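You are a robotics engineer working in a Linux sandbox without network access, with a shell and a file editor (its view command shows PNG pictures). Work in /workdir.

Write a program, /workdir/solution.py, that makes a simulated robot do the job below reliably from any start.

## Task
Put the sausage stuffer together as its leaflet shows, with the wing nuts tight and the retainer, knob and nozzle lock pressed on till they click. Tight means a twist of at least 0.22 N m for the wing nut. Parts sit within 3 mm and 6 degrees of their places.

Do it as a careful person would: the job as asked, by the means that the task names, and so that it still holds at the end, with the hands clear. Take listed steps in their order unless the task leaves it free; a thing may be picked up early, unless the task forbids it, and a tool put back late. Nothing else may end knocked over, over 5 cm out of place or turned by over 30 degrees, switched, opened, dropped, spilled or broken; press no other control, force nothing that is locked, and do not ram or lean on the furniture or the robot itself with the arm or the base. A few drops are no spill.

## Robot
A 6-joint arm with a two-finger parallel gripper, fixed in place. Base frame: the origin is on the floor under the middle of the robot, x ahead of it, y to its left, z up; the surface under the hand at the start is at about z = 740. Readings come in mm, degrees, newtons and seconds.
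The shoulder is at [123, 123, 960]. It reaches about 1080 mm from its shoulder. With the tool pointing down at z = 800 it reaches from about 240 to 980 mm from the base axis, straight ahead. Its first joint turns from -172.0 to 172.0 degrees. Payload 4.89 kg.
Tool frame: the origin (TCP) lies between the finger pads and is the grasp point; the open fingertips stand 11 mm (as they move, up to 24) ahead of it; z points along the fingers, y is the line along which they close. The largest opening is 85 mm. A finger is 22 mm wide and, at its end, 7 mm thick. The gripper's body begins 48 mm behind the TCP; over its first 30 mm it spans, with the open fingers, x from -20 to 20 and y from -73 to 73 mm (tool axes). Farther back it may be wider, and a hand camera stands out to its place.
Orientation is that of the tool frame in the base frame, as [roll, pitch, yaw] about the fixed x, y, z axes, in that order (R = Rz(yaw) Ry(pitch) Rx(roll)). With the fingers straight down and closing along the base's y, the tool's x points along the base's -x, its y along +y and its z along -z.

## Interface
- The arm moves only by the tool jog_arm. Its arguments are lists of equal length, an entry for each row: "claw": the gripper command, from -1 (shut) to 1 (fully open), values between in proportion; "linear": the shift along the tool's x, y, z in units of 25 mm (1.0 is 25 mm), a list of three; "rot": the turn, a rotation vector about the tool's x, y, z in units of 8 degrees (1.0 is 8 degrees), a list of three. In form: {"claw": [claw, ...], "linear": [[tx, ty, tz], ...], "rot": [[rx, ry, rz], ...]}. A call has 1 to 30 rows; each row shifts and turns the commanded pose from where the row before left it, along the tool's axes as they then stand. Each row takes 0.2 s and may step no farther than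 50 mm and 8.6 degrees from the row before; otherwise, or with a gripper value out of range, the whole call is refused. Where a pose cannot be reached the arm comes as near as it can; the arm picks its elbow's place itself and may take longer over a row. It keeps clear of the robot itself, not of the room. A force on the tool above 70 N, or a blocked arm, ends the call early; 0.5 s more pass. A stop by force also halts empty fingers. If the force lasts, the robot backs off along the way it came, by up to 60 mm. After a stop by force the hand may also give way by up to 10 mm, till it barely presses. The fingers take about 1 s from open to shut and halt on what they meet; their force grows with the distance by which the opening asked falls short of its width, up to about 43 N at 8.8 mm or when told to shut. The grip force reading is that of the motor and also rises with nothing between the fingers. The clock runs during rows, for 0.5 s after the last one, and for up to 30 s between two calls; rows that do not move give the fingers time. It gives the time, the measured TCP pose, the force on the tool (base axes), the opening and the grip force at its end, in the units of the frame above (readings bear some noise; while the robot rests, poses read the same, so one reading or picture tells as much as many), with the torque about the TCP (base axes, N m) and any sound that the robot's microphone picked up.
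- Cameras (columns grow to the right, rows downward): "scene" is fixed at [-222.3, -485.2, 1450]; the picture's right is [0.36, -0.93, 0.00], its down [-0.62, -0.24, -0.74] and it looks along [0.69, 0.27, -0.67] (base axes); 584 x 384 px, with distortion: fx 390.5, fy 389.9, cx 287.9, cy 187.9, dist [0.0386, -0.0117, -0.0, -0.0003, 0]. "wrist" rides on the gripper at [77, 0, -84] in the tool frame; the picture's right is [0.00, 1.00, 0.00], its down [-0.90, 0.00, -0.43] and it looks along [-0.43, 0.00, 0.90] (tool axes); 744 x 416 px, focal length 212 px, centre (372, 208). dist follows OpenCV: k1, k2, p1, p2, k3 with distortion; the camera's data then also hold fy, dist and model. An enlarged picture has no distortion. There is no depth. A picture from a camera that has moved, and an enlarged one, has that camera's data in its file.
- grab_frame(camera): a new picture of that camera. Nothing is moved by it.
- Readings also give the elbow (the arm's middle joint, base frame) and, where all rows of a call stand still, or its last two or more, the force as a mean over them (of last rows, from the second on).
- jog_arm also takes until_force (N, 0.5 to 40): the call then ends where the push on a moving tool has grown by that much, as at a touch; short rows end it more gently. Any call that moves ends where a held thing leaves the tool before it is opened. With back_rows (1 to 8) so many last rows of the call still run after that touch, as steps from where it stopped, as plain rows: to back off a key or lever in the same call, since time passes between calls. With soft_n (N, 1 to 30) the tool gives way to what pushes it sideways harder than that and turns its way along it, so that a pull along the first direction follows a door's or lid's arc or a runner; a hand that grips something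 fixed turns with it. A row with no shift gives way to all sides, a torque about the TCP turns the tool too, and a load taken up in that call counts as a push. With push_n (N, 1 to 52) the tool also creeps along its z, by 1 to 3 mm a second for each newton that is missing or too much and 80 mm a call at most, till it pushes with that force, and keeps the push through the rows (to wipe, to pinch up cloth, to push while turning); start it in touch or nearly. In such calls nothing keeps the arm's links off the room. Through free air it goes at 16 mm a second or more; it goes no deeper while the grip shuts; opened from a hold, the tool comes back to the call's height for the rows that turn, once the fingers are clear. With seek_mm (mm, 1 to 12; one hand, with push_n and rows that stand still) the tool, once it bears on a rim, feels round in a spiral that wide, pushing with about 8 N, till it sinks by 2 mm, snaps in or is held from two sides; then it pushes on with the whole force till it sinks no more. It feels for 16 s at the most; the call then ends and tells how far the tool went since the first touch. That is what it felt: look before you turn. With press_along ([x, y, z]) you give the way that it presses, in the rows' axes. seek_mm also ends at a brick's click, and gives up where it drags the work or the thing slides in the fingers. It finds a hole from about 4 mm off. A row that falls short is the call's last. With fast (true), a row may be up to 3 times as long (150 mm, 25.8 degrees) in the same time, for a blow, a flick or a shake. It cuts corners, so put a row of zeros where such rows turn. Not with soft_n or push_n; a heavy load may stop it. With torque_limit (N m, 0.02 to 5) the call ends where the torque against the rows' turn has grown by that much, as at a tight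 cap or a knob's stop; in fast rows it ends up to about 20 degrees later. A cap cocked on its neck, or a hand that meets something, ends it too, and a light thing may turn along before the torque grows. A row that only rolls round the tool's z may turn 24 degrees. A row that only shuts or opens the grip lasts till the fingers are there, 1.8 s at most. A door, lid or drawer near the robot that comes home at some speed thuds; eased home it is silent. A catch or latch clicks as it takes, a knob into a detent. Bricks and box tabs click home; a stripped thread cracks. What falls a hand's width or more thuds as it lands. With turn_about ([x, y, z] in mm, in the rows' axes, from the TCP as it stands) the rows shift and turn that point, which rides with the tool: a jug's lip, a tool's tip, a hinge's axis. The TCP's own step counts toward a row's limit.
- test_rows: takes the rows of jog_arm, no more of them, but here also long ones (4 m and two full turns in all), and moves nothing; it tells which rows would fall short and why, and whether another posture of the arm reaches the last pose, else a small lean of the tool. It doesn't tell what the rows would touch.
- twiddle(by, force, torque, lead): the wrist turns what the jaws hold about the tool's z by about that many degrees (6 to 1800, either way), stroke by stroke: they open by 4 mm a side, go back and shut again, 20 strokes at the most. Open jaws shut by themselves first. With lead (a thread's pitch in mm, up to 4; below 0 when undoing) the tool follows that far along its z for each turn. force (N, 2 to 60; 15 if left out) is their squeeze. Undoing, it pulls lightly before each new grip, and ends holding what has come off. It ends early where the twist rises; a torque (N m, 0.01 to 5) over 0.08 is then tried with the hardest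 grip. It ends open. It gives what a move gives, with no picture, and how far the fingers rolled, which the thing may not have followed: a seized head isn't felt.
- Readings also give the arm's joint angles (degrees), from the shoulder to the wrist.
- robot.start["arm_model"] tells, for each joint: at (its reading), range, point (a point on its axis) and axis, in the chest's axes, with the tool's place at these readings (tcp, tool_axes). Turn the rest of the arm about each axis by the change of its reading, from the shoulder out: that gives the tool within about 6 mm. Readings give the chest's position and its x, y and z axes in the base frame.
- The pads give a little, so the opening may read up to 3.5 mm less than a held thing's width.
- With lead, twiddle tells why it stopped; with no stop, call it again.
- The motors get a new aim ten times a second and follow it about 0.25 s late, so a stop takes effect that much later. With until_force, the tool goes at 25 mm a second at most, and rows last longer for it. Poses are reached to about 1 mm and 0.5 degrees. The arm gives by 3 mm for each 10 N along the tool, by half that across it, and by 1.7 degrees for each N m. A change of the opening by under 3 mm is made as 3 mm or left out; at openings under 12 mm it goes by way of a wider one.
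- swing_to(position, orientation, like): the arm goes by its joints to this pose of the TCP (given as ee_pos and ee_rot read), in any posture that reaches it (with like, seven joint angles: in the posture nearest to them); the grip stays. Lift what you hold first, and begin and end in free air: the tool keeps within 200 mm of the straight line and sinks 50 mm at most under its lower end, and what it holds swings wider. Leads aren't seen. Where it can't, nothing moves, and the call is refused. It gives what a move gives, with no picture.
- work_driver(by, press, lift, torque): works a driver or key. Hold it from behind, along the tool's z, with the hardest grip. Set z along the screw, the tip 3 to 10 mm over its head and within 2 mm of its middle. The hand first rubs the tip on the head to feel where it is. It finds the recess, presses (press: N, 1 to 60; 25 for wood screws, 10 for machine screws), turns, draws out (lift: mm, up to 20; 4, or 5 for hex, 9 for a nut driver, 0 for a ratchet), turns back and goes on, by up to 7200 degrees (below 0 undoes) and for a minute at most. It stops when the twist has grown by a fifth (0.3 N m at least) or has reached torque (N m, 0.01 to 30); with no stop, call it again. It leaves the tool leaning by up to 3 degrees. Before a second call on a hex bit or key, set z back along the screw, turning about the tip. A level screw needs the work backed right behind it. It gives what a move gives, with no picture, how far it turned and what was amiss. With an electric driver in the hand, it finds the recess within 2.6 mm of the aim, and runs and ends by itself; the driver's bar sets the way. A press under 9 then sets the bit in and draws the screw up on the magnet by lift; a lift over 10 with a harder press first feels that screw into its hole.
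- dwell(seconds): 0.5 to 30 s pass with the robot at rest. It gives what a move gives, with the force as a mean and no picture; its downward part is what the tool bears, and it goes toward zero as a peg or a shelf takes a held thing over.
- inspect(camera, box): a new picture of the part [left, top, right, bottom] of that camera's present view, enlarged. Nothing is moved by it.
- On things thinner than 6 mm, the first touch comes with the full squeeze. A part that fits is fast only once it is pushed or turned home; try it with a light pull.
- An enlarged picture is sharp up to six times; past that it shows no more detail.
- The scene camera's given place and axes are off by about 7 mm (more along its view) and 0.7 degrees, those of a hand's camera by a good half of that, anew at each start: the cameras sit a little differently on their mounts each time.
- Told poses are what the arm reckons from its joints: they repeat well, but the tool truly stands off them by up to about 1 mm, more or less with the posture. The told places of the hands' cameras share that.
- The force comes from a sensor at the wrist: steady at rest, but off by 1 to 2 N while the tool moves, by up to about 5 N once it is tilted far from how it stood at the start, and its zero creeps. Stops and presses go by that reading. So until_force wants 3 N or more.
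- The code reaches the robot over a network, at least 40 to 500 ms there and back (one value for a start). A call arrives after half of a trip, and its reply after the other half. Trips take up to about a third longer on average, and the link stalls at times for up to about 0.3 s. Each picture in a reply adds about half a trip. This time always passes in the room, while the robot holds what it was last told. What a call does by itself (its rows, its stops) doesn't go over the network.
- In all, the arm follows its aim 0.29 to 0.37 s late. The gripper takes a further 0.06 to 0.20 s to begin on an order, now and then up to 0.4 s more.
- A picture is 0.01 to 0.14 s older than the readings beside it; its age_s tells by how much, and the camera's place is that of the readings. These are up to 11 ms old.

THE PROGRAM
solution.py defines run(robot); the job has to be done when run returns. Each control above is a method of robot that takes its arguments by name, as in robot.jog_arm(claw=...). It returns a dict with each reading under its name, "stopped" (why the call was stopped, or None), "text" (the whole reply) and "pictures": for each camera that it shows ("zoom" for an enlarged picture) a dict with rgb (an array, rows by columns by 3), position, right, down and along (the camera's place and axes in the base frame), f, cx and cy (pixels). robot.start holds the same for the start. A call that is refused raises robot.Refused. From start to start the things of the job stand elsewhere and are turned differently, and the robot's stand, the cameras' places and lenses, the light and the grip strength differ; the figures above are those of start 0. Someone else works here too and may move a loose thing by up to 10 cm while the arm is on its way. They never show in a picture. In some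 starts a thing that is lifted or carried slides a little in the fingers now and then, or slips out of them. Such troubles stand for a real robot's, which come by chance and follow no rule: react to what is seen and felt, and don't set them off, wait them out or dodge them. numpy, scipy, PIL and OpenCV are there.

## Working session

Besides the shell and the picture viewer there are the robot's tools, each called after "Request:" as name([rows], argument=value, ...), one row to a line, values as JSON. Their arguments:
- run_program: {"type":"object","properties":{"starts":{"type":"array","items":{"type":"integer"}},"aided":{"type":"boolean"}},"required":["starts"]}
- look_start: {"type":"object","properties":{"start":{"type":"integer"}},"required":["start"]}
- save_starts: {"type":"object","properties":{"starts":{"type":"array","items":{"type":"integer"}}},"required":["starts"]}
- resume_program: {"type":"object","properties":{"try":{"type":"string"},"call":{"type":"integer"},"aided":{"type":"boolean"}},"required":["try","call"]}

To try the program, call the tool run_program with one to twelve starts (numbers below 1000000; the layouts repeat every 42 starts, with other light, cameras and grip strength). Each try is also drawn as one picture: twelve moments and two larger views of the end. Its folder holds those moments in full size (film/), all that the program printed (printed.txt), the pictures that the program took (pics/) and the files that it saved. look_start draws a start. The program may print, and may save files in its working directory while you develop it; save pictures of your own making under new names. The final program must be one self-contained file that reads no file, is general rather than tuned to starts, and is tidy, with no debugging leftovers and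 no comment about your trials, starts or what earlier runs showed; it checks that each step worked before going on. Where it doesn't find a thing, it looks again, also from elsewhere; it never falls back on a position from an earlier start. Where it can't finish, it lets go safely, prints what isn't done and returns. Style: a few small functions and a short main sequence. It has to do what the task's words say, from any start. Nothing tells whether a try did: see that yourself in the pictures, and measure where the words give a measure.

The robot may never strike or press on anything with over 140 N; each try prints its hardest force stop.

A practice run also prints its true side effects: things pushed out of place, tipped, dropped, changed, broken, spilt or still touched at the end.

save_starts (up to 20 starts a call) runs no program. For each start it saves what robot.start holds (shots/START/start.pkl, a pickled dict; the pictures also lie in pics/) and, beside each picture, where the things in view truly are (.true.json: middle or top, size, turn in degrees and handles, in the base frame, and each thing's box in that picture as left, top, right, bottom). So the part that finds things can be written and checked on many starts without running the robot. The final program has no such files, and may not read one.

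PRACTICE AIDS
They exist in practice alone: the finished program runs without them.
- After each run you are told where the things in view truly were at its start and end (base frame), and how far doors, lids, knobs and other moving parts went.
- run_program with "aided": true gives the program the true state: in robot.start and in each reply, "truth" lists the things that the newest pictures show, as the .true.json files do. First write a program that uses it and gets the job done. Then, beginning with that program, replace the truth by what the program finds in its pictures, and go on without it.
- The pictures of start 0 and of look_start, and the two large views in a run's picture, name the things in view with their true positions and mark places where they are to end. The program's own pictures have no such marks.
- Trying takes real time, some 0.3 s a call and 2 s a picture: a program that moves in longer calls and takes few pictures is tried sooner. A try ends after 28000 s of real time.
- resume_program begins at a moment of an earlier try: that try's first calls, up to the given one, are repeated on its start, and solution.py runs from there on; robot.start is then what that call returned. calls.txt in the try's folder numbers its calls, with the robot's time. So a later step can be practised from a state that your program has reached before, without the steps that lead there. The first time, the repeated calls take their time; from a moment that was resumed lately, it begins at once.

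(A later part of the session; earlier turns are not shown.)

```bash
cd /workdir/dev; cat src/d_vision.py src/e_setup.py src/f_find.py
```

```text
# ---------------------------------------------------------------- pictures

class View:
    """One picture, the pose of its camera, and what stands in the way of that camera.

    Masks and coarse matching work on a copy that is shrunk to suit things at `distance`.
    """

    def __init__(self, picture, tool=None, mount=None, blockers=(), distance=1e4):
        self.rgb, self.blockers, self.tool = picture["rgb"], list(blockers), tool
        self.shrink = min(1.0, 1.8 * distance / picture["f"])
        self.image = cv2.GaussianBlur(self.rgb.astype("f4"), (0, 0), 0.8)
        self.f, self.centre = picture["f"], np.array([picture["cx"], picture["cy"]]) - 0.5
        self.size = np.array(self.rgb.shape[1::-1])
        axes = Rotation.from_matrix(np.array([picture["right"], picture["down"], picture["along"]]).T).as_matrix()
        self.pose, self.station = frame(picture["position"], axes), tuple(np.round(picture["position"]))
        if tool is not None:
            # The camera's axes are told more finely than the tool's.
            self.tool = frame(tool[:3, 3], axes @ CAMERA_MOUNT[:3, :3].T)
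            self.pose = self.tool @ mount

    def small(self):
        shrunk = cv2.resize(self.rgb.astype("f4"), None, fx=self.shrink, fy=self.shrink, interpolation=cv2.INTER_AREA)
        return cv2.GaussianBlur(shrunk, (0, 0), 0.8)

    def paints(self):
        """A mask for each colour of the kit."""
        red, green, blue = np.log(np.moveaxis(self.small, 2, 0) + 4)
        greenness, warmth = green - (red + blue) / 2, red - blue
        masks = {"red": (warmth > 0.45) & (greenness < -0.1), "yellow": (warmth > 0.45) & (greenness > 0.1),
                 "blue": warmth < -0.5, "grey": (np.abs(warmth) < 0.45) & (np.abs(greenness - 0.02) < 0.11)}
        return {paint: mask.astype("u1") for paint, mask in masks.items()} | {"mirror": np.ones(red.shape, "u1")}

    def grain(self):
        """The way the edges run near each pixel, as vectors of twice their angle, up to 1 long."""
        level = np.log(self.small + 20)
        dx, dy = (cv2.Sobel(level, cv2.CV_32F, k, 1 - k) / 8 for k in (1, 0))
        field = np.dstack([(dx * dx - dy * dy).mean(2), (2 * dx * dy).mean(2)])
        field = cv2.GaussianBlur(field / (norm(field)[..., None] + 0.015 ** 2), (0, 0), 1.6)
        return field / np.maximum(norm(field)[..., None], 0.6)

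    def busy(self):
        """A mask of the pixels near sharp edges; shadows are too soft to count."""
        level = np.log(self.small + 20)
        return cv2.dilate((norm(level - cv2.GaussianBlur(level, (0, 0), 2)) > 0.065).astype("u1"), np.ones((7, 7), "u1"))

    def pixels(self, local):
        return self.f * local[..., :2] / np.maximum(local[..., 2:], 1e-3) + self.centre

    def locate(self, points):
        return self.pixels(carry(inverse(self.pose), points))

    def frames(self, pixels, margin=3):
        return ((pixels > margin) & (pixels < self.size - 1 - margin)).all(-1)

    def on_level(self, pixels, height):
        """Where the pixels' rays meet a level plane."""
        flat = (np.asarray(pixels, float) - self.centre) / self.f
        rays = np.concatenate([flat, np.ones_like(flat[..., :1])], -1) @ self.pose[:3, :3].T
        return self.pose[:3, 3] + rays * (height - self.pose[2, 3]) / np.minimum(rays[..., 2:], -1e-3)

    def sample(self, pixels):
        return cv2.remap(self.image, pixels.astype("f4"), None, cv2.INTER_LINEAR, borderMode=cv2.BORDER_REPLICATE)

    def values(self, mask, points):
        """The mask's values at those of the points that lie in the picture, and 0 at the others."""
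        return cv2.remap(mask, (self.shrink * self.locate(points))[None].clip(-9, 9e3).astype("f4"), None, cv2.INTER_NEAREST)[0]

    def gather(self, field, local, pivot, changes):
        """A field's values at points in the camera's frame, after each small shift and turn about `pivot`."""
        axes = self.pose[:3, None, :3]
        motions = np.vstack([np.broadcast_to(axes, (3, *local.shape)), np.radians(np.cross(axes, local - pivot))])
        rates = (motions[..., :2] - motions[..., 2:] * local[:, :2] / local[:, 2:]) * self.f / local[:, 2:]
        pixels = changes.astype("f4") @ rates.reshape(6, -1).astype("f4") + self.pixels(local).ravel().astype("f4")
        pixels *= self.shrink
        return cv2.remap(field, pixels.reshape(len(changes), -1, 2), None, cv2.INTER_NEAREST).reshape(len(changes), -1)

    def match(self, shape, pose, changes, paint=None):
        """How well the shape fits the picture's edges and colours after each of the changes (up to 1)."""
        into, toward = inverse(self.pose) @ pose, unit(carry(inverse(pose), self.pose[:3, 3]) - shape.centre)
        local, _, normals = self.project(shape, pose, shape.facing(tuple(np.round(4 * toward))))
        doubled = np.c_[normals[:, 0] ** 2 - normals[:, 1] ** 2, 2 * normals[:, 0] * normals[:, 1]].astype("f4")
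        pivot = carry(into, shape.centre)
        score = self.gather(self.grain, local, pivot, changes) @ doubled.ravel() / len(local)
        if paint:
            score *= np.minimum(1, 0.3 + self.gather(self.paints[paint], carry(into, shape.core[:24]), pivot, changes).mean(1))
        return score

    def discount(self, shape, pose, filled=True):
        """Take the edges of a thing that is known already out of the busy mask."""
        for solid in shape.solids:
            pixels = self.shrink * self.locate(carry(pose, solid.edges(6)[:, :3]))
            hull = cv2.convexHull(pixels.clip(-1e4, 1e4).astype("i4"))
            cv2.polylines(self.busy, [hull], True, 0, 19)
            if filled:
                cv2.fillConvexPoly(self.busy, hull, 0)

    def visible(self, shape, pose):
        """Indices of the shape's edge samples that this view would show."""
        eye = carry(inverse(pose), self.pose[:3, 3])
        points, tangents = shape.outline(eye)
        crosswise = np.abs((unit(eye - points) * tangents).sum(1)) < 0.95
        keep = np.flatnonzero(crosswise & self.frames(self.locate(carry(pose, points))))
        keep = keep[~shape.hides(points[keep], eye)]
        for other, place in self.blockers:
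            into = inverse(place) @ pose
            keep = keep[~other.hides(carry(into, points[keep]), carry(into, eye))]
        return keep

    def project(self, shape, pose, pick):
        """Edge samples in the camera's frame, their pixels, and their normals in the picture."""
        into = inverse(self.pose) @ pose
        points, tangents = shape.outline(inverse(into)[:3, 3], pick)
        local, tangents = carry(into, points), tangents @ into[:3, :3].T
        along = unit(tangents[:, :2] - local[:, :2] * tangents[:, 2:] / local[:, 2:])
        return local, self.pixels(local), along[:, ::-1] * [-1, 1]

    def search(self, pixels, normals, reach):
        """Offset along each normal to the likeliest edge within about `reach` pixels, and its strength (0 to 1)."""
        steps = np.arange(-np.ceil(reach) - 2, np.ceil(reach) + 3)
        lines = pixels[:, None] + steps[:, None] * normals[:, None]
        along = normals[:, None, ::-1] * [-1, 1]
        profile = sum(self.sample(lines + k * along) for k in (-1.5, 0, 1.5)) / 3
        slope = norm(profile[:, 2:] - profile[:, :-2]) / 2
        before, peak, after = slope[:, :-2], slope[:, 1:-1], slope[:, 2:]
        strength = peak ** 2 / (peak + 1.5 + 0.02 * norm(profile[:, 2:-2])) ** 2 * ((peak >= before) & (peak > after))
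        offset = steps[2:-2] + np.clip(0.5 * (after - before) / np.maximum(2 * peak - before - after, 1e-6), -1, 1)
        best = np.arange(len(pixels)), (strength * np.exp(-(offset / reach) ** 2)).argmax(1)
        return offset[best], strength[best]


def equations(view, shape, pose, local, normals, offsets):
    """How small shifts and turns of the shape and of the camera, each in its own frame, move edges by `offsets`."""
    pull = view.f / local[:, 2:] * np.c_[normals, -(normals * local[:, :2]).sum(1) / local[:, 2]]
    into = inverse(pose) @ view.pose
    own, lever = pull @ into[:3, :3].T, carry(into, local) - shape.centre
    return np.c_[own, np.radians(np.cross(lever, own)), -pull, -np.radians(np.cross(local, pull)), offsets]


def edge_equations(view, shape, pose, pick, reach):
    """Weighted equations that take the picked edge samples to the edges found within `reach` pixels."""
    local, pixels, normals = view.project(shape, pose, pick)
    offsets, strength = view.search(pixels, normals, reach)
    weights = np.sqrt(strength / (1 + (2.5 * offsets / reach) ** 2))
    return equations(view, shape, pose, local, normals, offsets) * weights[:, None]


def shift_equations(view, shape, pose):
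    """Equations that take the shape to where this view alone shows it, up to 16 mm away."""
    shifts = lattice(range(-16, 17), range(-16, 17), range(-9, 10, 3)) @ view.pose[:3, :3].T
    seen = fit(shape, best_match(shape, [pose], np.hstack([shifts, 0 * shifts]), [view])[1], [view], (2, 1))
    pick = view.visible(shape, pose)
    local, pixels, normals = view.project(shape, pose, pick)
    return equations(view, shape, pose, local, normals, ((view.project(shape, seen, pick)[1] - pixels) * normals).sum(1))


def nudged(pose, change, centre=0 * Z):
    """The pose shifted and turned (about `centre`) in its own frame."""
    return pose @ frame(centre + change[:3], turn(change[3:6])) @ frame(-centre)


def solve(rows, drift, spread):
    """Least-squares change, held by a prior of width `spread` from which the estimate is `drift` away."""
    a, b, stiffness = rows[:, :len(spread)], rows[:, -1], 1 / np.square(spread)
    return np.linalg.solve(a.T @ a + np.diag(stiffness), a.T @ b - stiffness * drift)


def fit(shape, pose, views, reaches=(3, 2, 1, 0.6, 0.4), spread=(3, 3, 3, 8, 8, 8)):
    """Bring the shape's edges onto those in the pictures; `reaches` are the search widths in mm."""
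    drift = np.zeros(6)
    for reach in reaches:
        picks = [(view, view.visible(shape, pose)) for view in views]
        for _ in range(2):
            rows = [edge_equations(view, shape, pose, pick, max(1.5, reach * view.f / norm(view.pose[:3, 3] - pose[:3, 3])))
                    for view, pick in picks if len(pick)]
            if not rows:
                return pose
            change = solve(np.vstack(rows), drift, spread)
            pose, drift = nudged(pose, change, shape.centre), drift + change
    return pose


def agreement(shape, pose, views):
    """The share (0 to 1) of the shape's visible edges that the pictures bear out."""
    marks = [np.zeros(20)]
    for view in views:
        pick = view.visible(shape, pose)
        if len(pick):
            local, pixels, normals = view.project(shape, pose, pick)
            reach = max(1.2, 0.5 * view.f / local[:, 2].mean())
            offset, strength = view.search(pixels, normals, reach)
            marks.append(np.minimum(strength / 0.4, 1) * (np.abs(offset) < reach))
    return np.concatenate(marks).mean()


def best_match(shape, poses, changes, views, paint=None):
    """The best score and pose that come of making one of the changes (in the base frame) to one of the poses."""
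    scores = np.array([sum(view.match(shape, pose, changes, paint) for view in views) for pose in poses]) / len(views)
    which, how = np.unravel_index(scores.argmax(), scores.shape)
    back = poses[which][:3, :3].T
    return scores.max(), nudged(poses[which], np.r_[back @ changes[how, :3], back @ changes[how, 3:]], shape.centre)


def shake(shape, pose, views, paint, spread):
    """Improve a rough pose by ever smaller random changes."""
    for scale in (1, 0.8, 0.6, 0.45, 0.3, 0.2):
        changes = np.vstack([np.zeros(6), RANDOM.normal(size=(1500, 6)) * spread * scale])
        pose = best_match(shape, [pose], changes, views, paint)[1]
    return pose


# ---------------------------------------------------------------- looking

def tool_axes(toward, tilt=0.0):
    """Fingers down with the camera facing the heading `toward`, then swung that way by `tilt`."""
    return turn(toward * Z) @ turn((180 - tilt) * Y)


def viewpoint(target, toward, pitch, distance, tilt=None):
    """Tool pose whose camera sees the target along the heading `toward`, `pitch` away from straight down."""
    axes = tool_axes(toward, pitch - 15 if tilt is None else tilt)
    return frame(target - distance * tool_axes(toward, pitch)[:, 2] - axes @ CAMERA_MOUNT[:3, 3], axes)


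class Eye:
    """The hand camera."""

    def __init__(self, arm):
        self.arm, self.mount = arm, CAMERA_MOUNT
        picture = arm.robot.grab_frame(camera="wrist")["pictures"]["wrist"]
        self.f, self.size = picture["f"], np.array(picture["rgb"].shape[1::-1])

    def shoot(self, target, radius, blockers=()):
        """A picture that is enlarged to hold a ball of this radius round the target."""
        local = carry(inverse(self.arm.pose @ self.mount), target)
        zoom = np.clip(self.size[1] / 2 / (self.f * radius * norm(local) / local[2] ** 2), 1.05, 6)
        half = self.size / 2 / zoom
        middle = np.clip(self.size / 2 + self.f * local[:2] / local[2], half, self.size - half)
        reply = self.arm.robot.inspect(camera="wrist", box=np.r_[middle - half, middle + half].tolist())
        SPY(self, reply)  #dev
        blockers = [(finger_shape(self.arm.gap), self.arm.pose), *blockers]
        return View(reply["pictures"]["zoom"], self.arm.pose, self.mount, blockers, norm(local))

    def calibrate(self, base, views):
        """Find the base's pose and the camera's seat on the hand together. Returns the base's pose."""
        drift, spread = np.zeros(12), (20, 20, 2, 0.02, 0.02, 10, 10, 10, 10, 1, 1, 1)
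        for reach in (None, 4, 3, 2, 2, 1.5, 1.5, 1.5):
            rows = [edge_equations(view, BASE, base, view.visible(BASE, base), reach) if reach else
                    shift_equations(view, BASE, base) for view in views]
            change = solve(np.vstack(rows), drift, spread)
            base, self.mount, drift = nudged(base, change, BASE.centre), nudged(self.mount, change[6:]), drift + change
            for view in views:
                view.pose = view.tool @ self.mount
        return base


def red_plate(view):
    """Rough pose of the base from the largest red patch of its size, or None."""
    red, green, blue = np.moveaxis(view.image + 4, 2, 0)
    mask = ((red > 1.65 * green) & (red > 1.65 * blue) & (green < 1.35 * blue)).astype("u1")
    mask = cv2.morphologyEx(mask, cv2.MORPH_CLOSE, np.ones((7, 7), "u1"))
    mask = cv2.morphologyEx(mask, cv2.MORPH_OPEN, np.ones((9, 9), "u1"))
    outlines = cv2.findContours(mask, cv2.RETR_EXTERNAL, cv2.CHAIN_APPROX_NONE)[0]
    for outline in sorted(outlines, key=cv2.contourArea, reverse=True):
        corners = cv2.boxPoints(cv2.minAreaRect(view.on_level(outline[:, 0], PLATE_TOP - 3)[:, :2].astype("f4")))
        short, long = sorted([corners[1] - corners[0], corners[2] - corners[1]], key=norm)
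        if 130 < norm(short) < 200 and 195 < norm(long) < 270:
            middle = corners.mean(0)
            back = heading(short * np.sign(short @ middle))
            return frame([*middle, PLATE_TOP], turn((back - 90) * Z)) @ frame(25 * Y)
    return None



# ---------------------------------------------------------------- finding parts

class Part:
    def __init__(self, kind, pose, score=1.0):
        self.kind, self.shape, self.pose, self.score = kind, kind.shape, pose, score

    @property
    def centre(self):
        return carry(self.pose, self.shape.centre)

    def overlaps(self, shape, pose):
        return (shape.distance(carry(inverse(pose) @ self.pose, self.shape.core)) < 0.5).mean() > 0.1


def resting_axes(kind, effort):
    """The ways in which the kind may rest: upright, commonly (effort 1), or at all (effort 2)."""
    step = min(24, np.degrees(5 / kind.shape.reach))
    for tilt in ([0], kind.tilts, range(0, 91 if kind in REVERSIBLE else 181, 30 if kind.symmetry else 15))[effort]:
        upright = tilt % 180 == 0
        for roll in range(0, kind.symmetry, 30) if effort == 2 and kind.symmetry and not upright else [0]:
            for yaw in np.arange(0, (kind.symmetry or 1) if upright else 360, step):
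                yield turn(yaw * Z) @ turn(tilt * X) @ turn(roll * Z)


def best_views(views, point):
    """From each place of the camera, the view that has the point nearest to its middle."""
    chosen = {}
    for view in sorted(views, key=lambda view: np.abs(view.locate(point) / view.size - 0.5).max()):
        if view.frames(view.locate(point), 10):
            chosen.setdefault(view.station, view)
    return list(chosen.values())


def likeness(kind, pose, views):
    """How well the pictures bear out a part of this kind at this pose, in outline and colour (0 to 1)."""
    painted = [0.0]
    for view in views:
        core = carry(pose, kind.shape.core)
        painted += list(view.values(view.paints[kind.paint], core)[view.frames(view.locate(core))])
    return agreement(kind.shape, pose, views) * min(1, 0.3 + np.mean(painted))


def spots(views, area, paint):
    """Places in the area, well apart, where most of the camera's places show sharp edges by that paint."""
    seen, busy = {}, {}
    for view in views:
        mask = view.busy & cv2.dilate(view.paints[paint], np.ones((7, 7), "u1"))
        seen[view.station] = seen.get(view.station, 0) | view.frames(view.locate(area))
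        busy[view.station] = busy.get(view.station, 0) | view.values(mask, area)
    live, found = area[sum(busy.values()) > np.maximum(0.6 * sum(seen.values()), 1)], []
    while len(live):
        near = np.abs(live[:, None] - live).max(2) < 19
        most = near.sum(1).argmax()
        if near[most].sum() < 6:
            break
        found.append(live[most])
        live = live[~near[most]]
    return found


def proposals(kind, places, views, effort):
    """Rough poses of the kind, the best first and at most one near each place."""
    shape, found = kind.shape, []
    changes = lattice(*[np.linspace(-24, 24, 21)] * 2, (-5, 0, 5, 10), [0], [0], [0])
    poses = [frame(axes=axes) @ frame(-shape.centre) for axes in resting_axes(kind, effort)]
    poses = [raised(pose, TABLE_TOP + 5 - carry(pose, shape.skin)[:, 2].min()) for pose in poses]
    for place in places:
        near = best_views(views, place + carry(poses[0], shape.centre) * Z - place * Z)
        if len(near) > 1:
            found.append(best_match(shape, [frame(place * [1, 1, 0]) @ pose for pose in poses], changes, near, kind.paint))
    return [pose for score, pose in sorted(found, key=lambda entry: -entry[0]) if score > 0.2]


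def refined(kind, pose, views, tries=3):
    """The part that fits the views best near a rough pose."""
    shape, tilt, parts = kind.shape, min(12, 300 / kind.shape.reach), []
    for attempt in range(tries + 1):
        start = shake(shape, pose, views, kind.paint, (2, 2, 3, tilt, tilt, tilt)) if attempt else pose
        fitted = fit(shape, start, views, (2, 1.2, 0.6), (3, 3, 3, 5, 5, 5))
        parts.append(Part(kind, fitted, likeness(kind, fitted, views)))
        if parts[-1].score > 0.8:
            break
    return max(parts, key=lambda part: part.score)


def level_if_likely(part, views):
    """The part standing level, if the views bear that out as well as its slight tilt; else the part as it is."""
    if part.pose[2, 2] < 0.98:
        return part
    pose = fit(part.shape, levelled(part.pose, part.pose[2, 3]), views, (2, 1.2, 0.6), (3, 3, 3, 0.001, 0.001, 5))
    level = Part(part.kind, pose, likeness(part.kind, pose, views))
    return level if level.score > part.score - 0.03 or angle_between(part.pose[:3, 2], Z) < 2.5 else part


def identify(world, area, views):
    """Add to the world those of its missing parts that the views show in the area."""
    for view in views:
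        for shape, pose in world.things() + view.blockers:
            view.discount(shape, pose, filled=shape not in (MAT, TABLE, BASE))
    for effort, enough in enumerate((0.68, 0.62, 0.5)):
        kinds = [kind for kind in world.missing() if effort != 1 or kind.tilts != (0,)]
        places = {paint: spots(views, area, paint) for paint in {kind.paint for kind in kinds}}
        found = [refined(kind, pose, best_views(views, carry(pose, kind.shape.centre)))
                 for kind in kinds for pose in proposals(kind, places[kind.paint], views, effort)[:2 * kind.count + effort]]
        for part in sorted(found, key=lambda part: -part.score):
            if part.score > enough and part.kind in world.missing() and not any(part.overlaps(other.shape, other.pose) for other in world.parts):
                world.parts.append(part)
                LOG('  found', effort, part.kind.name, round(part.score, 2), carry(inverse(world.base), part.centre).round(), round(angle_between(part.pose[:3, 2], Z)))  #dev
                for view in views:
                    view.discount(part.shape, part.pose)
```

```bash
cd /workdir/dev; cat src/g_world.py src/h_grasp.py src/i_hand.py
```

```text
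# ---------------------------------------------------------------- keeping clear

class World:
    """What is known to stand on the table. `tried` are tool poses at which the present step has been attempted."""

    def __init__(self):
        self.base, self.mats, self.fixtures, self.parts, self.fitted, self.tried = None, {}, [], [], [], []

    def stand_base(self, base):
        self.base = base
        self.fixtures = [(BASE, base), (LEAFLET, base @ LEAFLET_POSE), (TABLE, raised(base, TABLE_TOP - PLATE_TOP))]

    def loose(self, kind=None):
        return [part for part in self.parts if part not in self.fitted and kind in (None, part.kind)]

    def missing(self):
        return [kind for kind in KINDS if sum(part.kind is kind for part in self.parts) < kind.count]

    def things(self, ignore=()):
        return self.fixtures + [(part.shape, part.pose) for part in self.parts if part not in ignore]

    def rest(self, part):
        """Take a small error out of a loose part's height by setting it down on what it stands on."""
        height = self.landing(part.pose, np.c_[part.shape.skin, 0 * part.shape.skin[:, 0]], self.parts, 2)
        if abs(height) < 2:
            part.pose = raised(part.pose, height)

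    def room(self, poses, spheres, ignore=(), limit=15.0):
        """For each pose, the least distance (up to `limit`) between the things and balls that ride with it."""
        poses = np.asarray(poses)
        centres = spheres[:, :3] @ poses[:, :3, :3].transpose(0, 2, 1) + poses[:, None, :3, 3]
        return self.gaps(centres, spheres[:, 3], ignore, limit).min(1)

    def landing(self, pose, spheres, ignore, span):
        """The height, up to `span` over or under the pose, at which balls that come down with it first touch."""
        heights = np.linspace(span, -span, 41)
        return max(heights[self.room([raised(pose, height) for height in heights], spheres, ignore, 1) <= 0], default=-span)

    def headway(self, pose, spheres, part):
        """How far balls that ride with the pose have to rise to be clear of all but the part."""
        heights = np.arange(0, 320, 4)
        return max(heights[self.room([raised(pose, height) for height in heights], spheres, [part]) < 13], default=-4) + 4

    def gaps(self, centres, radii, ignore=(), limit=15.0):
        gaps, radii = np.full(centres.shape[:-1], float(limit)), np.broadcast_to(radii, centres.shape[:-1])
        for shape, pose in self.things(ignore):
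            offsets = centres - carry(pose, shape.centre)
            near = np.einsum("...i,...i", offsets, offsets) < (shape.reach + radii + limit) ** 2
            if near.any():
                gaps[near] = np.minimum(gaps[near], shape.distance(carry(inverse(pose), centres[near])) - radii[near])
        return gaps


class Pilot:
    """Takes the hand from place to place without touching anything."""

    def __init__(self, arm, world):
        self.arm, self.chain, self.world = arm, arm.chain, world

    def posture(self, pose):
        """Joint angles for the pose if they are well inside their ranges and keep the wrist clear, else None."""
        joints = self.chain.joints(pose)
        if joints is None or joints[2] < 14 or not 25 < joints[4] < 155:
            return None
        if (joints < self.chain.limits[:, 0] + 4).any() or (joints > self.chain.limits[:, 1] - 4).any():
            return None
        places = self.chain.links(joints)[1][1:]
        centres = np.vstack([np.linspace(a, b, 5) for a, b in zip(places, places[1:])])
        return joints if self.world.gaps(centres, 62).min() > 10 else None

    def within_reach(self, pose):
        """The pose, drawn towards the robot as far as it takes to reach it."""
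        inward = unit((self.chain.root - pose[:3, 3]) * [1, 1, 0])
        for distance in range(0, 400, 10):
            joints = self.chain.joints(frame(distance * inward) @ pose)
            if joints is not None and joints[2] > 16:
                return frame(distance * inward) @ pose
        raise Trouble("a place is out of reach")

    def bulk(self):
        """Balls that fill the hand and outline its load."""
        spheres, load = hand_balls(round(self.arm.gap)), self.arm.load
        if load:
            return np.vstack([spheres, np.c_[carry(self.arm.hold, load.shape.dots[:, :3]), load.shape.dots[:, 3]]])
        return spheres

    def above(self, pose):
        """The lowest pose straight over this one from which the hand is free to move sideways."""
        return raised(pose, self.world.headway(pose, self.bulk(), self.arm.load))

    def route(self, start, end):
        """The lowest clear way from start to end: up, across and down. None if there is none."""
        for level in min(start[2, 3], end[2, 3]) + np.arange(0, 400, 25):
            a, b = (self.within_reach(raised(pose, max(0, level - pose[2, 3]))) for pose in (start, end))
            path = [a, *self.arm.sweep(a, b), end]
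            if self.world.room(tween([start, *path], 8), self.bulk(), [self.arm.load]).min() > 10:
                return path
        return None

    def travel(self, end):
        """Rise clear, go to the pose, which lies in free air, and come to rest there. Returns whether there was a way."""
        start = self.above(self.arm.aim)
        path = self.route(start, end) if self.posture(end) is not None else None
        if path is None or not self.arm.can_follow([start, *path]):
            return False
        if self.arm.follow([start, *path], pause=3)["stopped"]:
            raise Trouble(f"the arm was stopped on its way: {self.arm.reading['stopped']}")
        return True

    def climb(self, pose):
        """Go to a point over the pose that is higher than any loose part can reach, if there is a way."""
        self.travel(self.above(self.within_reach(raised(pose, max(0, MAT_TOP + 250 - pose[2, 3])))))


# ---------------------------------------------------------------- choosing a grip

SLACK = 10


@functools.cache
def grips(kind, pinch):
    """Ways to hold the kind by this pinch: the tool's poses in the part's frame, their costs, and gravity's levers."""
    tip, length, found = fingertip(pinch.width), pinch.high - pinch.low, []
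    lines = lattice((-pinch.skew, pinch.skew), [0], np.linspace(pinch.low, pinch.high, 60)).reshape(2, -1, 3)
    heights = np.linspace(pinch.low, pinch.high, 7 if length < 50 else 15)
    depths = range(4, 9) if pinch.skew else (3, 5, 8, 12)
    middle = carry(inverse(pinch.seat), kind.shape.core)[:, 2].mean()
    for swing, height, offset, depth in itertools.product(range(-174, 181, 6), heights, (-7, 0, 7), depths):
        axes = tool_axes(0, swing)
        grip = frame(height * Z - axes @ (offset, 0, tip - depth), axes)
        across, _, along = np.moveaxis(carry(inverse(grip), lines), 2, 0)
        touch = (np.abs(across) < 10.5) & (tip - 36 < along) & (along < tip)
        if touch.any(1).all():
            cost = 12 / (length * touch.mean(1).min()) + 4 / (tip - along[touch].mean()) + abs(offset) / 20
            lever = abs(lines[touch, 2].mean() - middle)
            found += [(pinch.seat @ spin(angle) @ grip, cost + pinch.skew * (angle / 9) ** 2, lever) for angle in pinch.headings]
    return [np.array(column) for column in zip(*found)]


def awkwardness(tools, steepest=70):
    """The cost of tool poses that are tilted, or that have one finger higher than the other."""
    tilt, lean = np.degrees(np.arccos(np.clip(-tools[..., 2, 2], -1, 1))), np.degrees(np.arcsin(tools[..., 2, 1].clip(-1, 1)))
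    return np.where((tilt < steepest) & (np.abs(lean) < 25), (tilt / 45) ** 2 + (lean / 8) ** 2, np.inf)


def tightness(world, part, tools, spheres, steepest=70):
    """The cost of tool poses that are awkward, or that bring these balls close to anything but the part."""
    costs = awkwardness(tools, steepest)
    live = costs < np.inf
    if live.any():
        room = world.room(tools[live], spheres, [part], 4)
        costs[live] += np.where(room > 0, 2.5 / (room.clip(0) + 1) - 0.5, np.inf)
    return costs


class Plan:
    """Take a part that lies at `start` with the tool at `pick`, where it is `width` wide, and bring it to `goal`."""

    def __init__(self, cost, width, start, pick, goal):
        self.cost, self.width, self.start, self.pick, self.goal = cost, width, start, pick, goal


def easiest(pilot, part, tools, width, rise, steepest=70):
    """The cost and index of the best of these tool poses, each to be reached from `rise` above it."""
    opened, closed = hand_balls(round(width + SLACK)), hand_balls(round(width))
    costs = tightness(pilot.world, part, tools, np.vstack([opened, closed]), steepest)
    for index in np.flatnonzero(costs < np.inf):
        changes = [inverse(other) @ tools[index] for other in (pilot.arm.aim, *pilot.world.tried)]
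        costs[index] += norm(twist(changes[0])) / 600 + 2 * sum(norm(c[:3, 3]) < 25 and norm(twist(c)) < 20 for c in changes[1:])
    best = np.inf, None
    for index in np.argsort(costs):
        if costs[index] >= best[0]:
            break
        way = [raised(tools[index], height) for height in np.arange(10, rise + 15, 10)]
        if all(pilot.posture(pose) is not None for pose in (tools[index], way[-1])):
            room = pilot.world.room(way, opened, [part], 10).min()
            if room > 1:
                best = min(best, (costs[index] + 8 / room - 8 / 10, index), key=lambda entry: entry[0])
    return best


def candidates(world, part, pinch, starts, goals, steepest):
    """Grips (least cost in all, own cost, pose) that leave the fingertips room, roughly the best first."""
    poses, costs, levers = grips(part.kind, pinch)
    tips, spheres = tip_balls(pinch.width), hand_balls(round(pinch.width + 2))
    costs = costs + levers * max(norm(starts[0, :2, 2]), norm(goals[0, :2, 2])) / 25
    bounds = costs + awkwardness(starts[:, None] @ poses).min(0) + awkwardness(goals[:, None] @ poses, steepest).min(0)
    order = np.argsort(bounds)[:np.isfinite(bounds).sum()]
    for batch in np.split(order, range(400, len(order), 400)):
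        least = costs[batch] + tightness(world, part, starts[:, None] @ poses[batch], tips).min(0)
        live = least < np.inf
        least[live] += tightness(world, part, goals[:, None] @ poses[batch[live]], tips, steepest).min(0)
        for rank in np.argsort(least)[:np.isfinite(least).sum()]:
            if (part.shape.distance(carry(poses[batch[rank]], spheres[:, :3])) > spheres[:, 3]).all():
                yield least[rank], costs[batch[rank]], poses[batch[rank]]


def plan_grip(pilot, part, goals, steepest=70, pinches=None):
    """The best plan that takes the part to one of the goals. None if there is none."""
    starts, goals, plans = np.array(part.kind.variants(part.pose)), np.array(goals), []
    rise = max(40, pilot.world.headway(goals[0], part.shape.dots, part) + 10)
    for pinch in pinches or part.kind.pinches:
        patience = 600
        for least, cost, grip in candidates(pilot.world, part, pinch, starts, goals, steepest):
            patience -= 1 + 3 * len(plans)
            if patience < 0:
                break
            if all(least < plan.cost for plan in plans):
                pick_cost, pick = easiest(pilot, part, starts @ grip, pinch.width, 50)
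                if pick is None:
                    continue
                place_cost, place = easiest(pilot, part, goals @ grip, pinch.width, rise, steepest)
                if place is not None:
                    plans.append(Plan(cost + pick_cost + place_cost, pinch.width, starts[pick], starts[pick] @ grip, goals[place]))
    return min(plans, key=lambda plan: plan.cost, default=None)


# ---------------------------------------------------------------- handling parts

PECKS = [radius * turn(angle * Z)[0] for radius, count in ((0, 1), (1, 6), (2, 10))
         for angle in np.linspace(0, 360, count, endpoint=False)]


class Hand:
    """Looks at parts, picks them up and sets them down.

    `plan` is the plan by which a part was last taken, and `sight` its pose in the fingers as the camera shows it.
    """

    def __init__(self, robot):
        self.arm, self.world, self.plan, self.sight = Arm(robot), World(), None, None
        self.eye, self.pilot = Eye(self.arm), Pilot(self.arm, self.world)

    def picture(self, part):
        blockers = [thing for thing in self.world.things([part]) if thing[0] not in (TABLE, LEAFLET)]
        return self.eye.shoot(part.centre, part.shape.reach + 10, blockers)

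    def hover(self, pose):
        if not self.pilot.travel(self.pilot.above(pose)):
            raise Trouble("there is no clear way for the arm")

    def confirm(self, part):
        """Make sure, as far as it shows from here, that the part has not been moved."""
        view = self.picture(part)
        SEEN("confirm", self, part, refined(part.kind, part.pose, [view], 0), [view])  #dev
        if len(view.visible(part.shape, part.pose)) > 80 and refined(part.kind, part.pose, [view], 0).score < 0.4:
            raise Lost(part, "has been moved")

    def visit(self, pose):
        """Bring the empty hand over the pose. It comes from high up, and first looks at the taller parts round about."""
        if norm((pose - self.arm.aim)[:2, 3]) > 100:
            self.pilot.climb(self.arm.aim)
            self.pilot.climb(pose)
            for part in self.world.loose():
                if part.centre[2] > MAT_TOP + 15 and norm((part.centre - pose[:3, 3])[:2]) < 200:
                    self.confirm(part)
        self.hover(pose)

    def locate(self, part, least=0.5):
        """Bring the part's pose up to date, looking from where the hand is and from either side of that."""
        self.arm.open_to(85)
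        home, views = self.arm.aim, []
        for shift in np.outer((60, -60, 0), unit(home[:3, 1] * [1, 1, 0])):
            if self.pilot.travel(self.pilot.above(frame(shift) @ home)):
                views.append(self.picture(part))
        seen = level_if_likely(refined(part.kind, part.pose, views), views)
        SEEN("locate", self, part, seen, views)  #dev
        if seen.score < least:
            raise Lost(part, "is not where it should be")
        part.pose, part.score = seen.pose, seen.score

    def sighting(self):
        """The held part's pose in the tool's frame, as the camera shows it."""
        arm, part = self.arm, self.arm.load
        if part.kind.soft:
            part.shape = part.kind.shape.squashed(min(1, arm.gap / self.plan.width))
        view = self.picture(part)
        slides = lattice(range(-8, 9), [0], range(-8, 9), [0], range(-15, 16, 3), [0]).reshape(-1, 3) @ arm.pose[:3, :3].T
        starts = arm.pose @ self.sight, best_match(part.shape, [part.pose], slides.reshape(-1, 6), [view])[1]
        fits = [fit(part.shape, pose, [view], (2, 1.2, 0.6, 0.4), (3, 3, 3, 5, 5, 5)) for pose in starts]
        scores = np.array([agreement(part.shape, pose, [view]) for pose in fits]) + (0.05, 0)
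        WATCH(self, part, view, inverse(arm.pose) @ fits[scores.argmax()], scores)  #dev
        if scores.max() < 0.45:
            raise Trouble(f"the {part.kind.name} does not sit in the fingers as it should")
        return inverse(arm.pose) @ fits[scores.argmax()]

    def slide(self, seen):
        """The slide between the pads that best explains a sighting, and how much of it (mm) the camera can really see.

        One picture tells little about distance, so a slide is taken to go downward where in doubt.
        """
        shape, down = self.arm.load.shape, self.arm.pose[2, :3] * [1, 0, 1]
        before, after = carry(self.sight, shape.centre), carry(seen, shape.centre)
        ray = unit(before - self.eye.mount[:3, 3])
        likely, noise = 16 * np.outer(down, down) + np.diag([2, 0, 2]), 3 * np.outer(ray, ray) + 0.05 * np.eye(3)
        shift = likely @ np.linalg.solve(likely + noise, after - before)
        slide = frame(before + shift, turn(twist(seen @ inverse(self.sight)) * Y)) @ frame(-before)
        core = carry(self.sight, shape.core)
        LOG(f"     slid {np.percentile(norm(np.cross(carry(slide, core) - core, ray)), 80):.1f}", shift.round(1), twist(slide)[1].round(1))  #dev
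        return slide, np.percentile(norm(np.cross(carry(slide, core) - core, ray)), 80)

    def watch(self):
        """Look at the held part, and allow for it if it has slid. Returns whether it has."""
        slide, extent = self.slide(self.sighting())
        if extent > 1:
            self.arm.hold, self.sight = slide @ self.arm.hold, slide @ self.sight
            self.arm.load.pose = self.arm.pose @ self.arm.hold
        return extent > 1

    def reach(self, pose, gap):
        """Come straight down to the pose with the fingers at this opening."""
        arm = self.arm
        arm.open_to(gap)
        if arm.follow([raised(pose, 4)], stride=5, until_force=5)["stopped"]:
            raise Trouble("the fingers met something on their way down")
        arm.shift(pose[:3, 3] - arm.pose[:3, 3], stride=2, pause=2)
        arm.settle(pose[:3, 3])

    def take(self, part, plan):
        """Grip the part as planned and lift it."""
        arm, self.plan = self.arm, plan
        self.hover(plan.pick)
        self.confirm(part)
        self.reach(plan.pick, plan.width + SLACK)
        floor = self.world.landing(plan.pick, tip_balls(plan.width + SLACK), [part], 5.5)
        if part.kind in SLIGHT and floor > -5.5:
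            arm.shift((floor - 2) * Z, stride=1, until_force=4)
        arm.grip(plan.width)
        LOG("  at pick", round(floor, 1), arm.pose[:3, 3] - plan.pick[:3, 3], arm.reading["wrist_force"], arm.gap, arm.reading["finger_force"])  #dev
        if not part.kind.soft and abs(arm.gap - plan.width) > 3.5:
            raise Trouble(f"the fingers did not get hold of the {part.kind.name}")
        hold = inverse(arm.pose) @ plan.start
        hold[1, 3] = (inverse(plan.pick) @ plan.start)[1, 3]
        arm.load, arm.hold, self.sight = part, hold, hold
        arm.follow([], pause=1)
        seen = self.sighting()
        if self.slide(seen)[1] > 3:
            raise Trouble(f"the {part.kind.name} gave way as it was gripped")
        self.sight = seen
        arm.follow([raised(arm.aim, 15)], stride=5)
        self.hover(arm.aim)
        self.watch()

    def bring(self, goal):
        """Carry the held part until it is over the goal."""
        for _ in range(4):
            self.hover(goal @ inverse(self.arm.hold))
            if not self.watch():
                return
        raise Trouble(f"the {self.arm.load.kind.name} keeps sliding in the fingers")

    def descend(self, place):
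        """Lower the held part's origin on to the place, or until it meets something. Returns how far it stays above."""
        arm, part = self.arm, self.arm.load
        for _ in range(8):
            height = part.pose[2, 3] - place[2]
            arm.settle(place + height * Z, arm.hold[:3, 3])
            leg = height + 1 if height < 25 else min(height - 12, 58)
            if arm.follow([raised(arm.aim, -leg)], stride=2, until_force=4)["stopped"] or height < 25:
                break
        LOG("  lower", round(part.pose[2, 3] - place[2], 1), "at", carry(inverse(self.world.base), part.pose[:3, 3]).round(1), "off", part.pose[:2, 3] - place[:2], arm.reading["wrist_force"], bool(arm.reading["stopped"]), arm.gap, arm.reading.get("heard"))  #dev
        return part.pose[2, 3] - place[2]

    def lower(self, goal, slack):
        """Lower the held part to the goal, or as near as the fingertips let it, trying round about where it meets a rim."""
        arm = self.arm
        for count, peck in enumerate(PECKS):
            lift = max(0, self.world.landing(goal @ inverse(arm.hold), tip_balls(arm.gap), [arm.load], 8))
            if self.descend(goal[:3, 3] + lift * Z + peck) < slack:
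                return
            arm.shift(3 * Z)
            if count % 6 == 0 and self.watch():
                self.bring(goal)
        raise Trouble(f"the {arm.load.kind.name} does not go in")

    def release(self):
        """Open the fingers and rise clear."""
        arm = self.arm
        if arm.load:
            arm.unload()
            arm.open_to(self.plan.width + SLACK)
        elif arm.reading["finger_force"] > 5:
            arm.open_to(arm.gap + SLACK)
        arm.follow([self.pilot.above(raised(arm.aim, 30))], stride=12)

    def put_back(self):
        """Set the held part down where it came from, if there is one, and let go."""
        arm = self.arm
        if arm.load and norm((arm.load.pose - self.plan.start)[:3, 3]) > 8:
            self.hover(self.plan.start @ inverse(arm.hold))
            arm.follow([raised(self.plan.start, -5) @ inverse(arm.hold)], stride=2, until_force=4)
        self.release()
```

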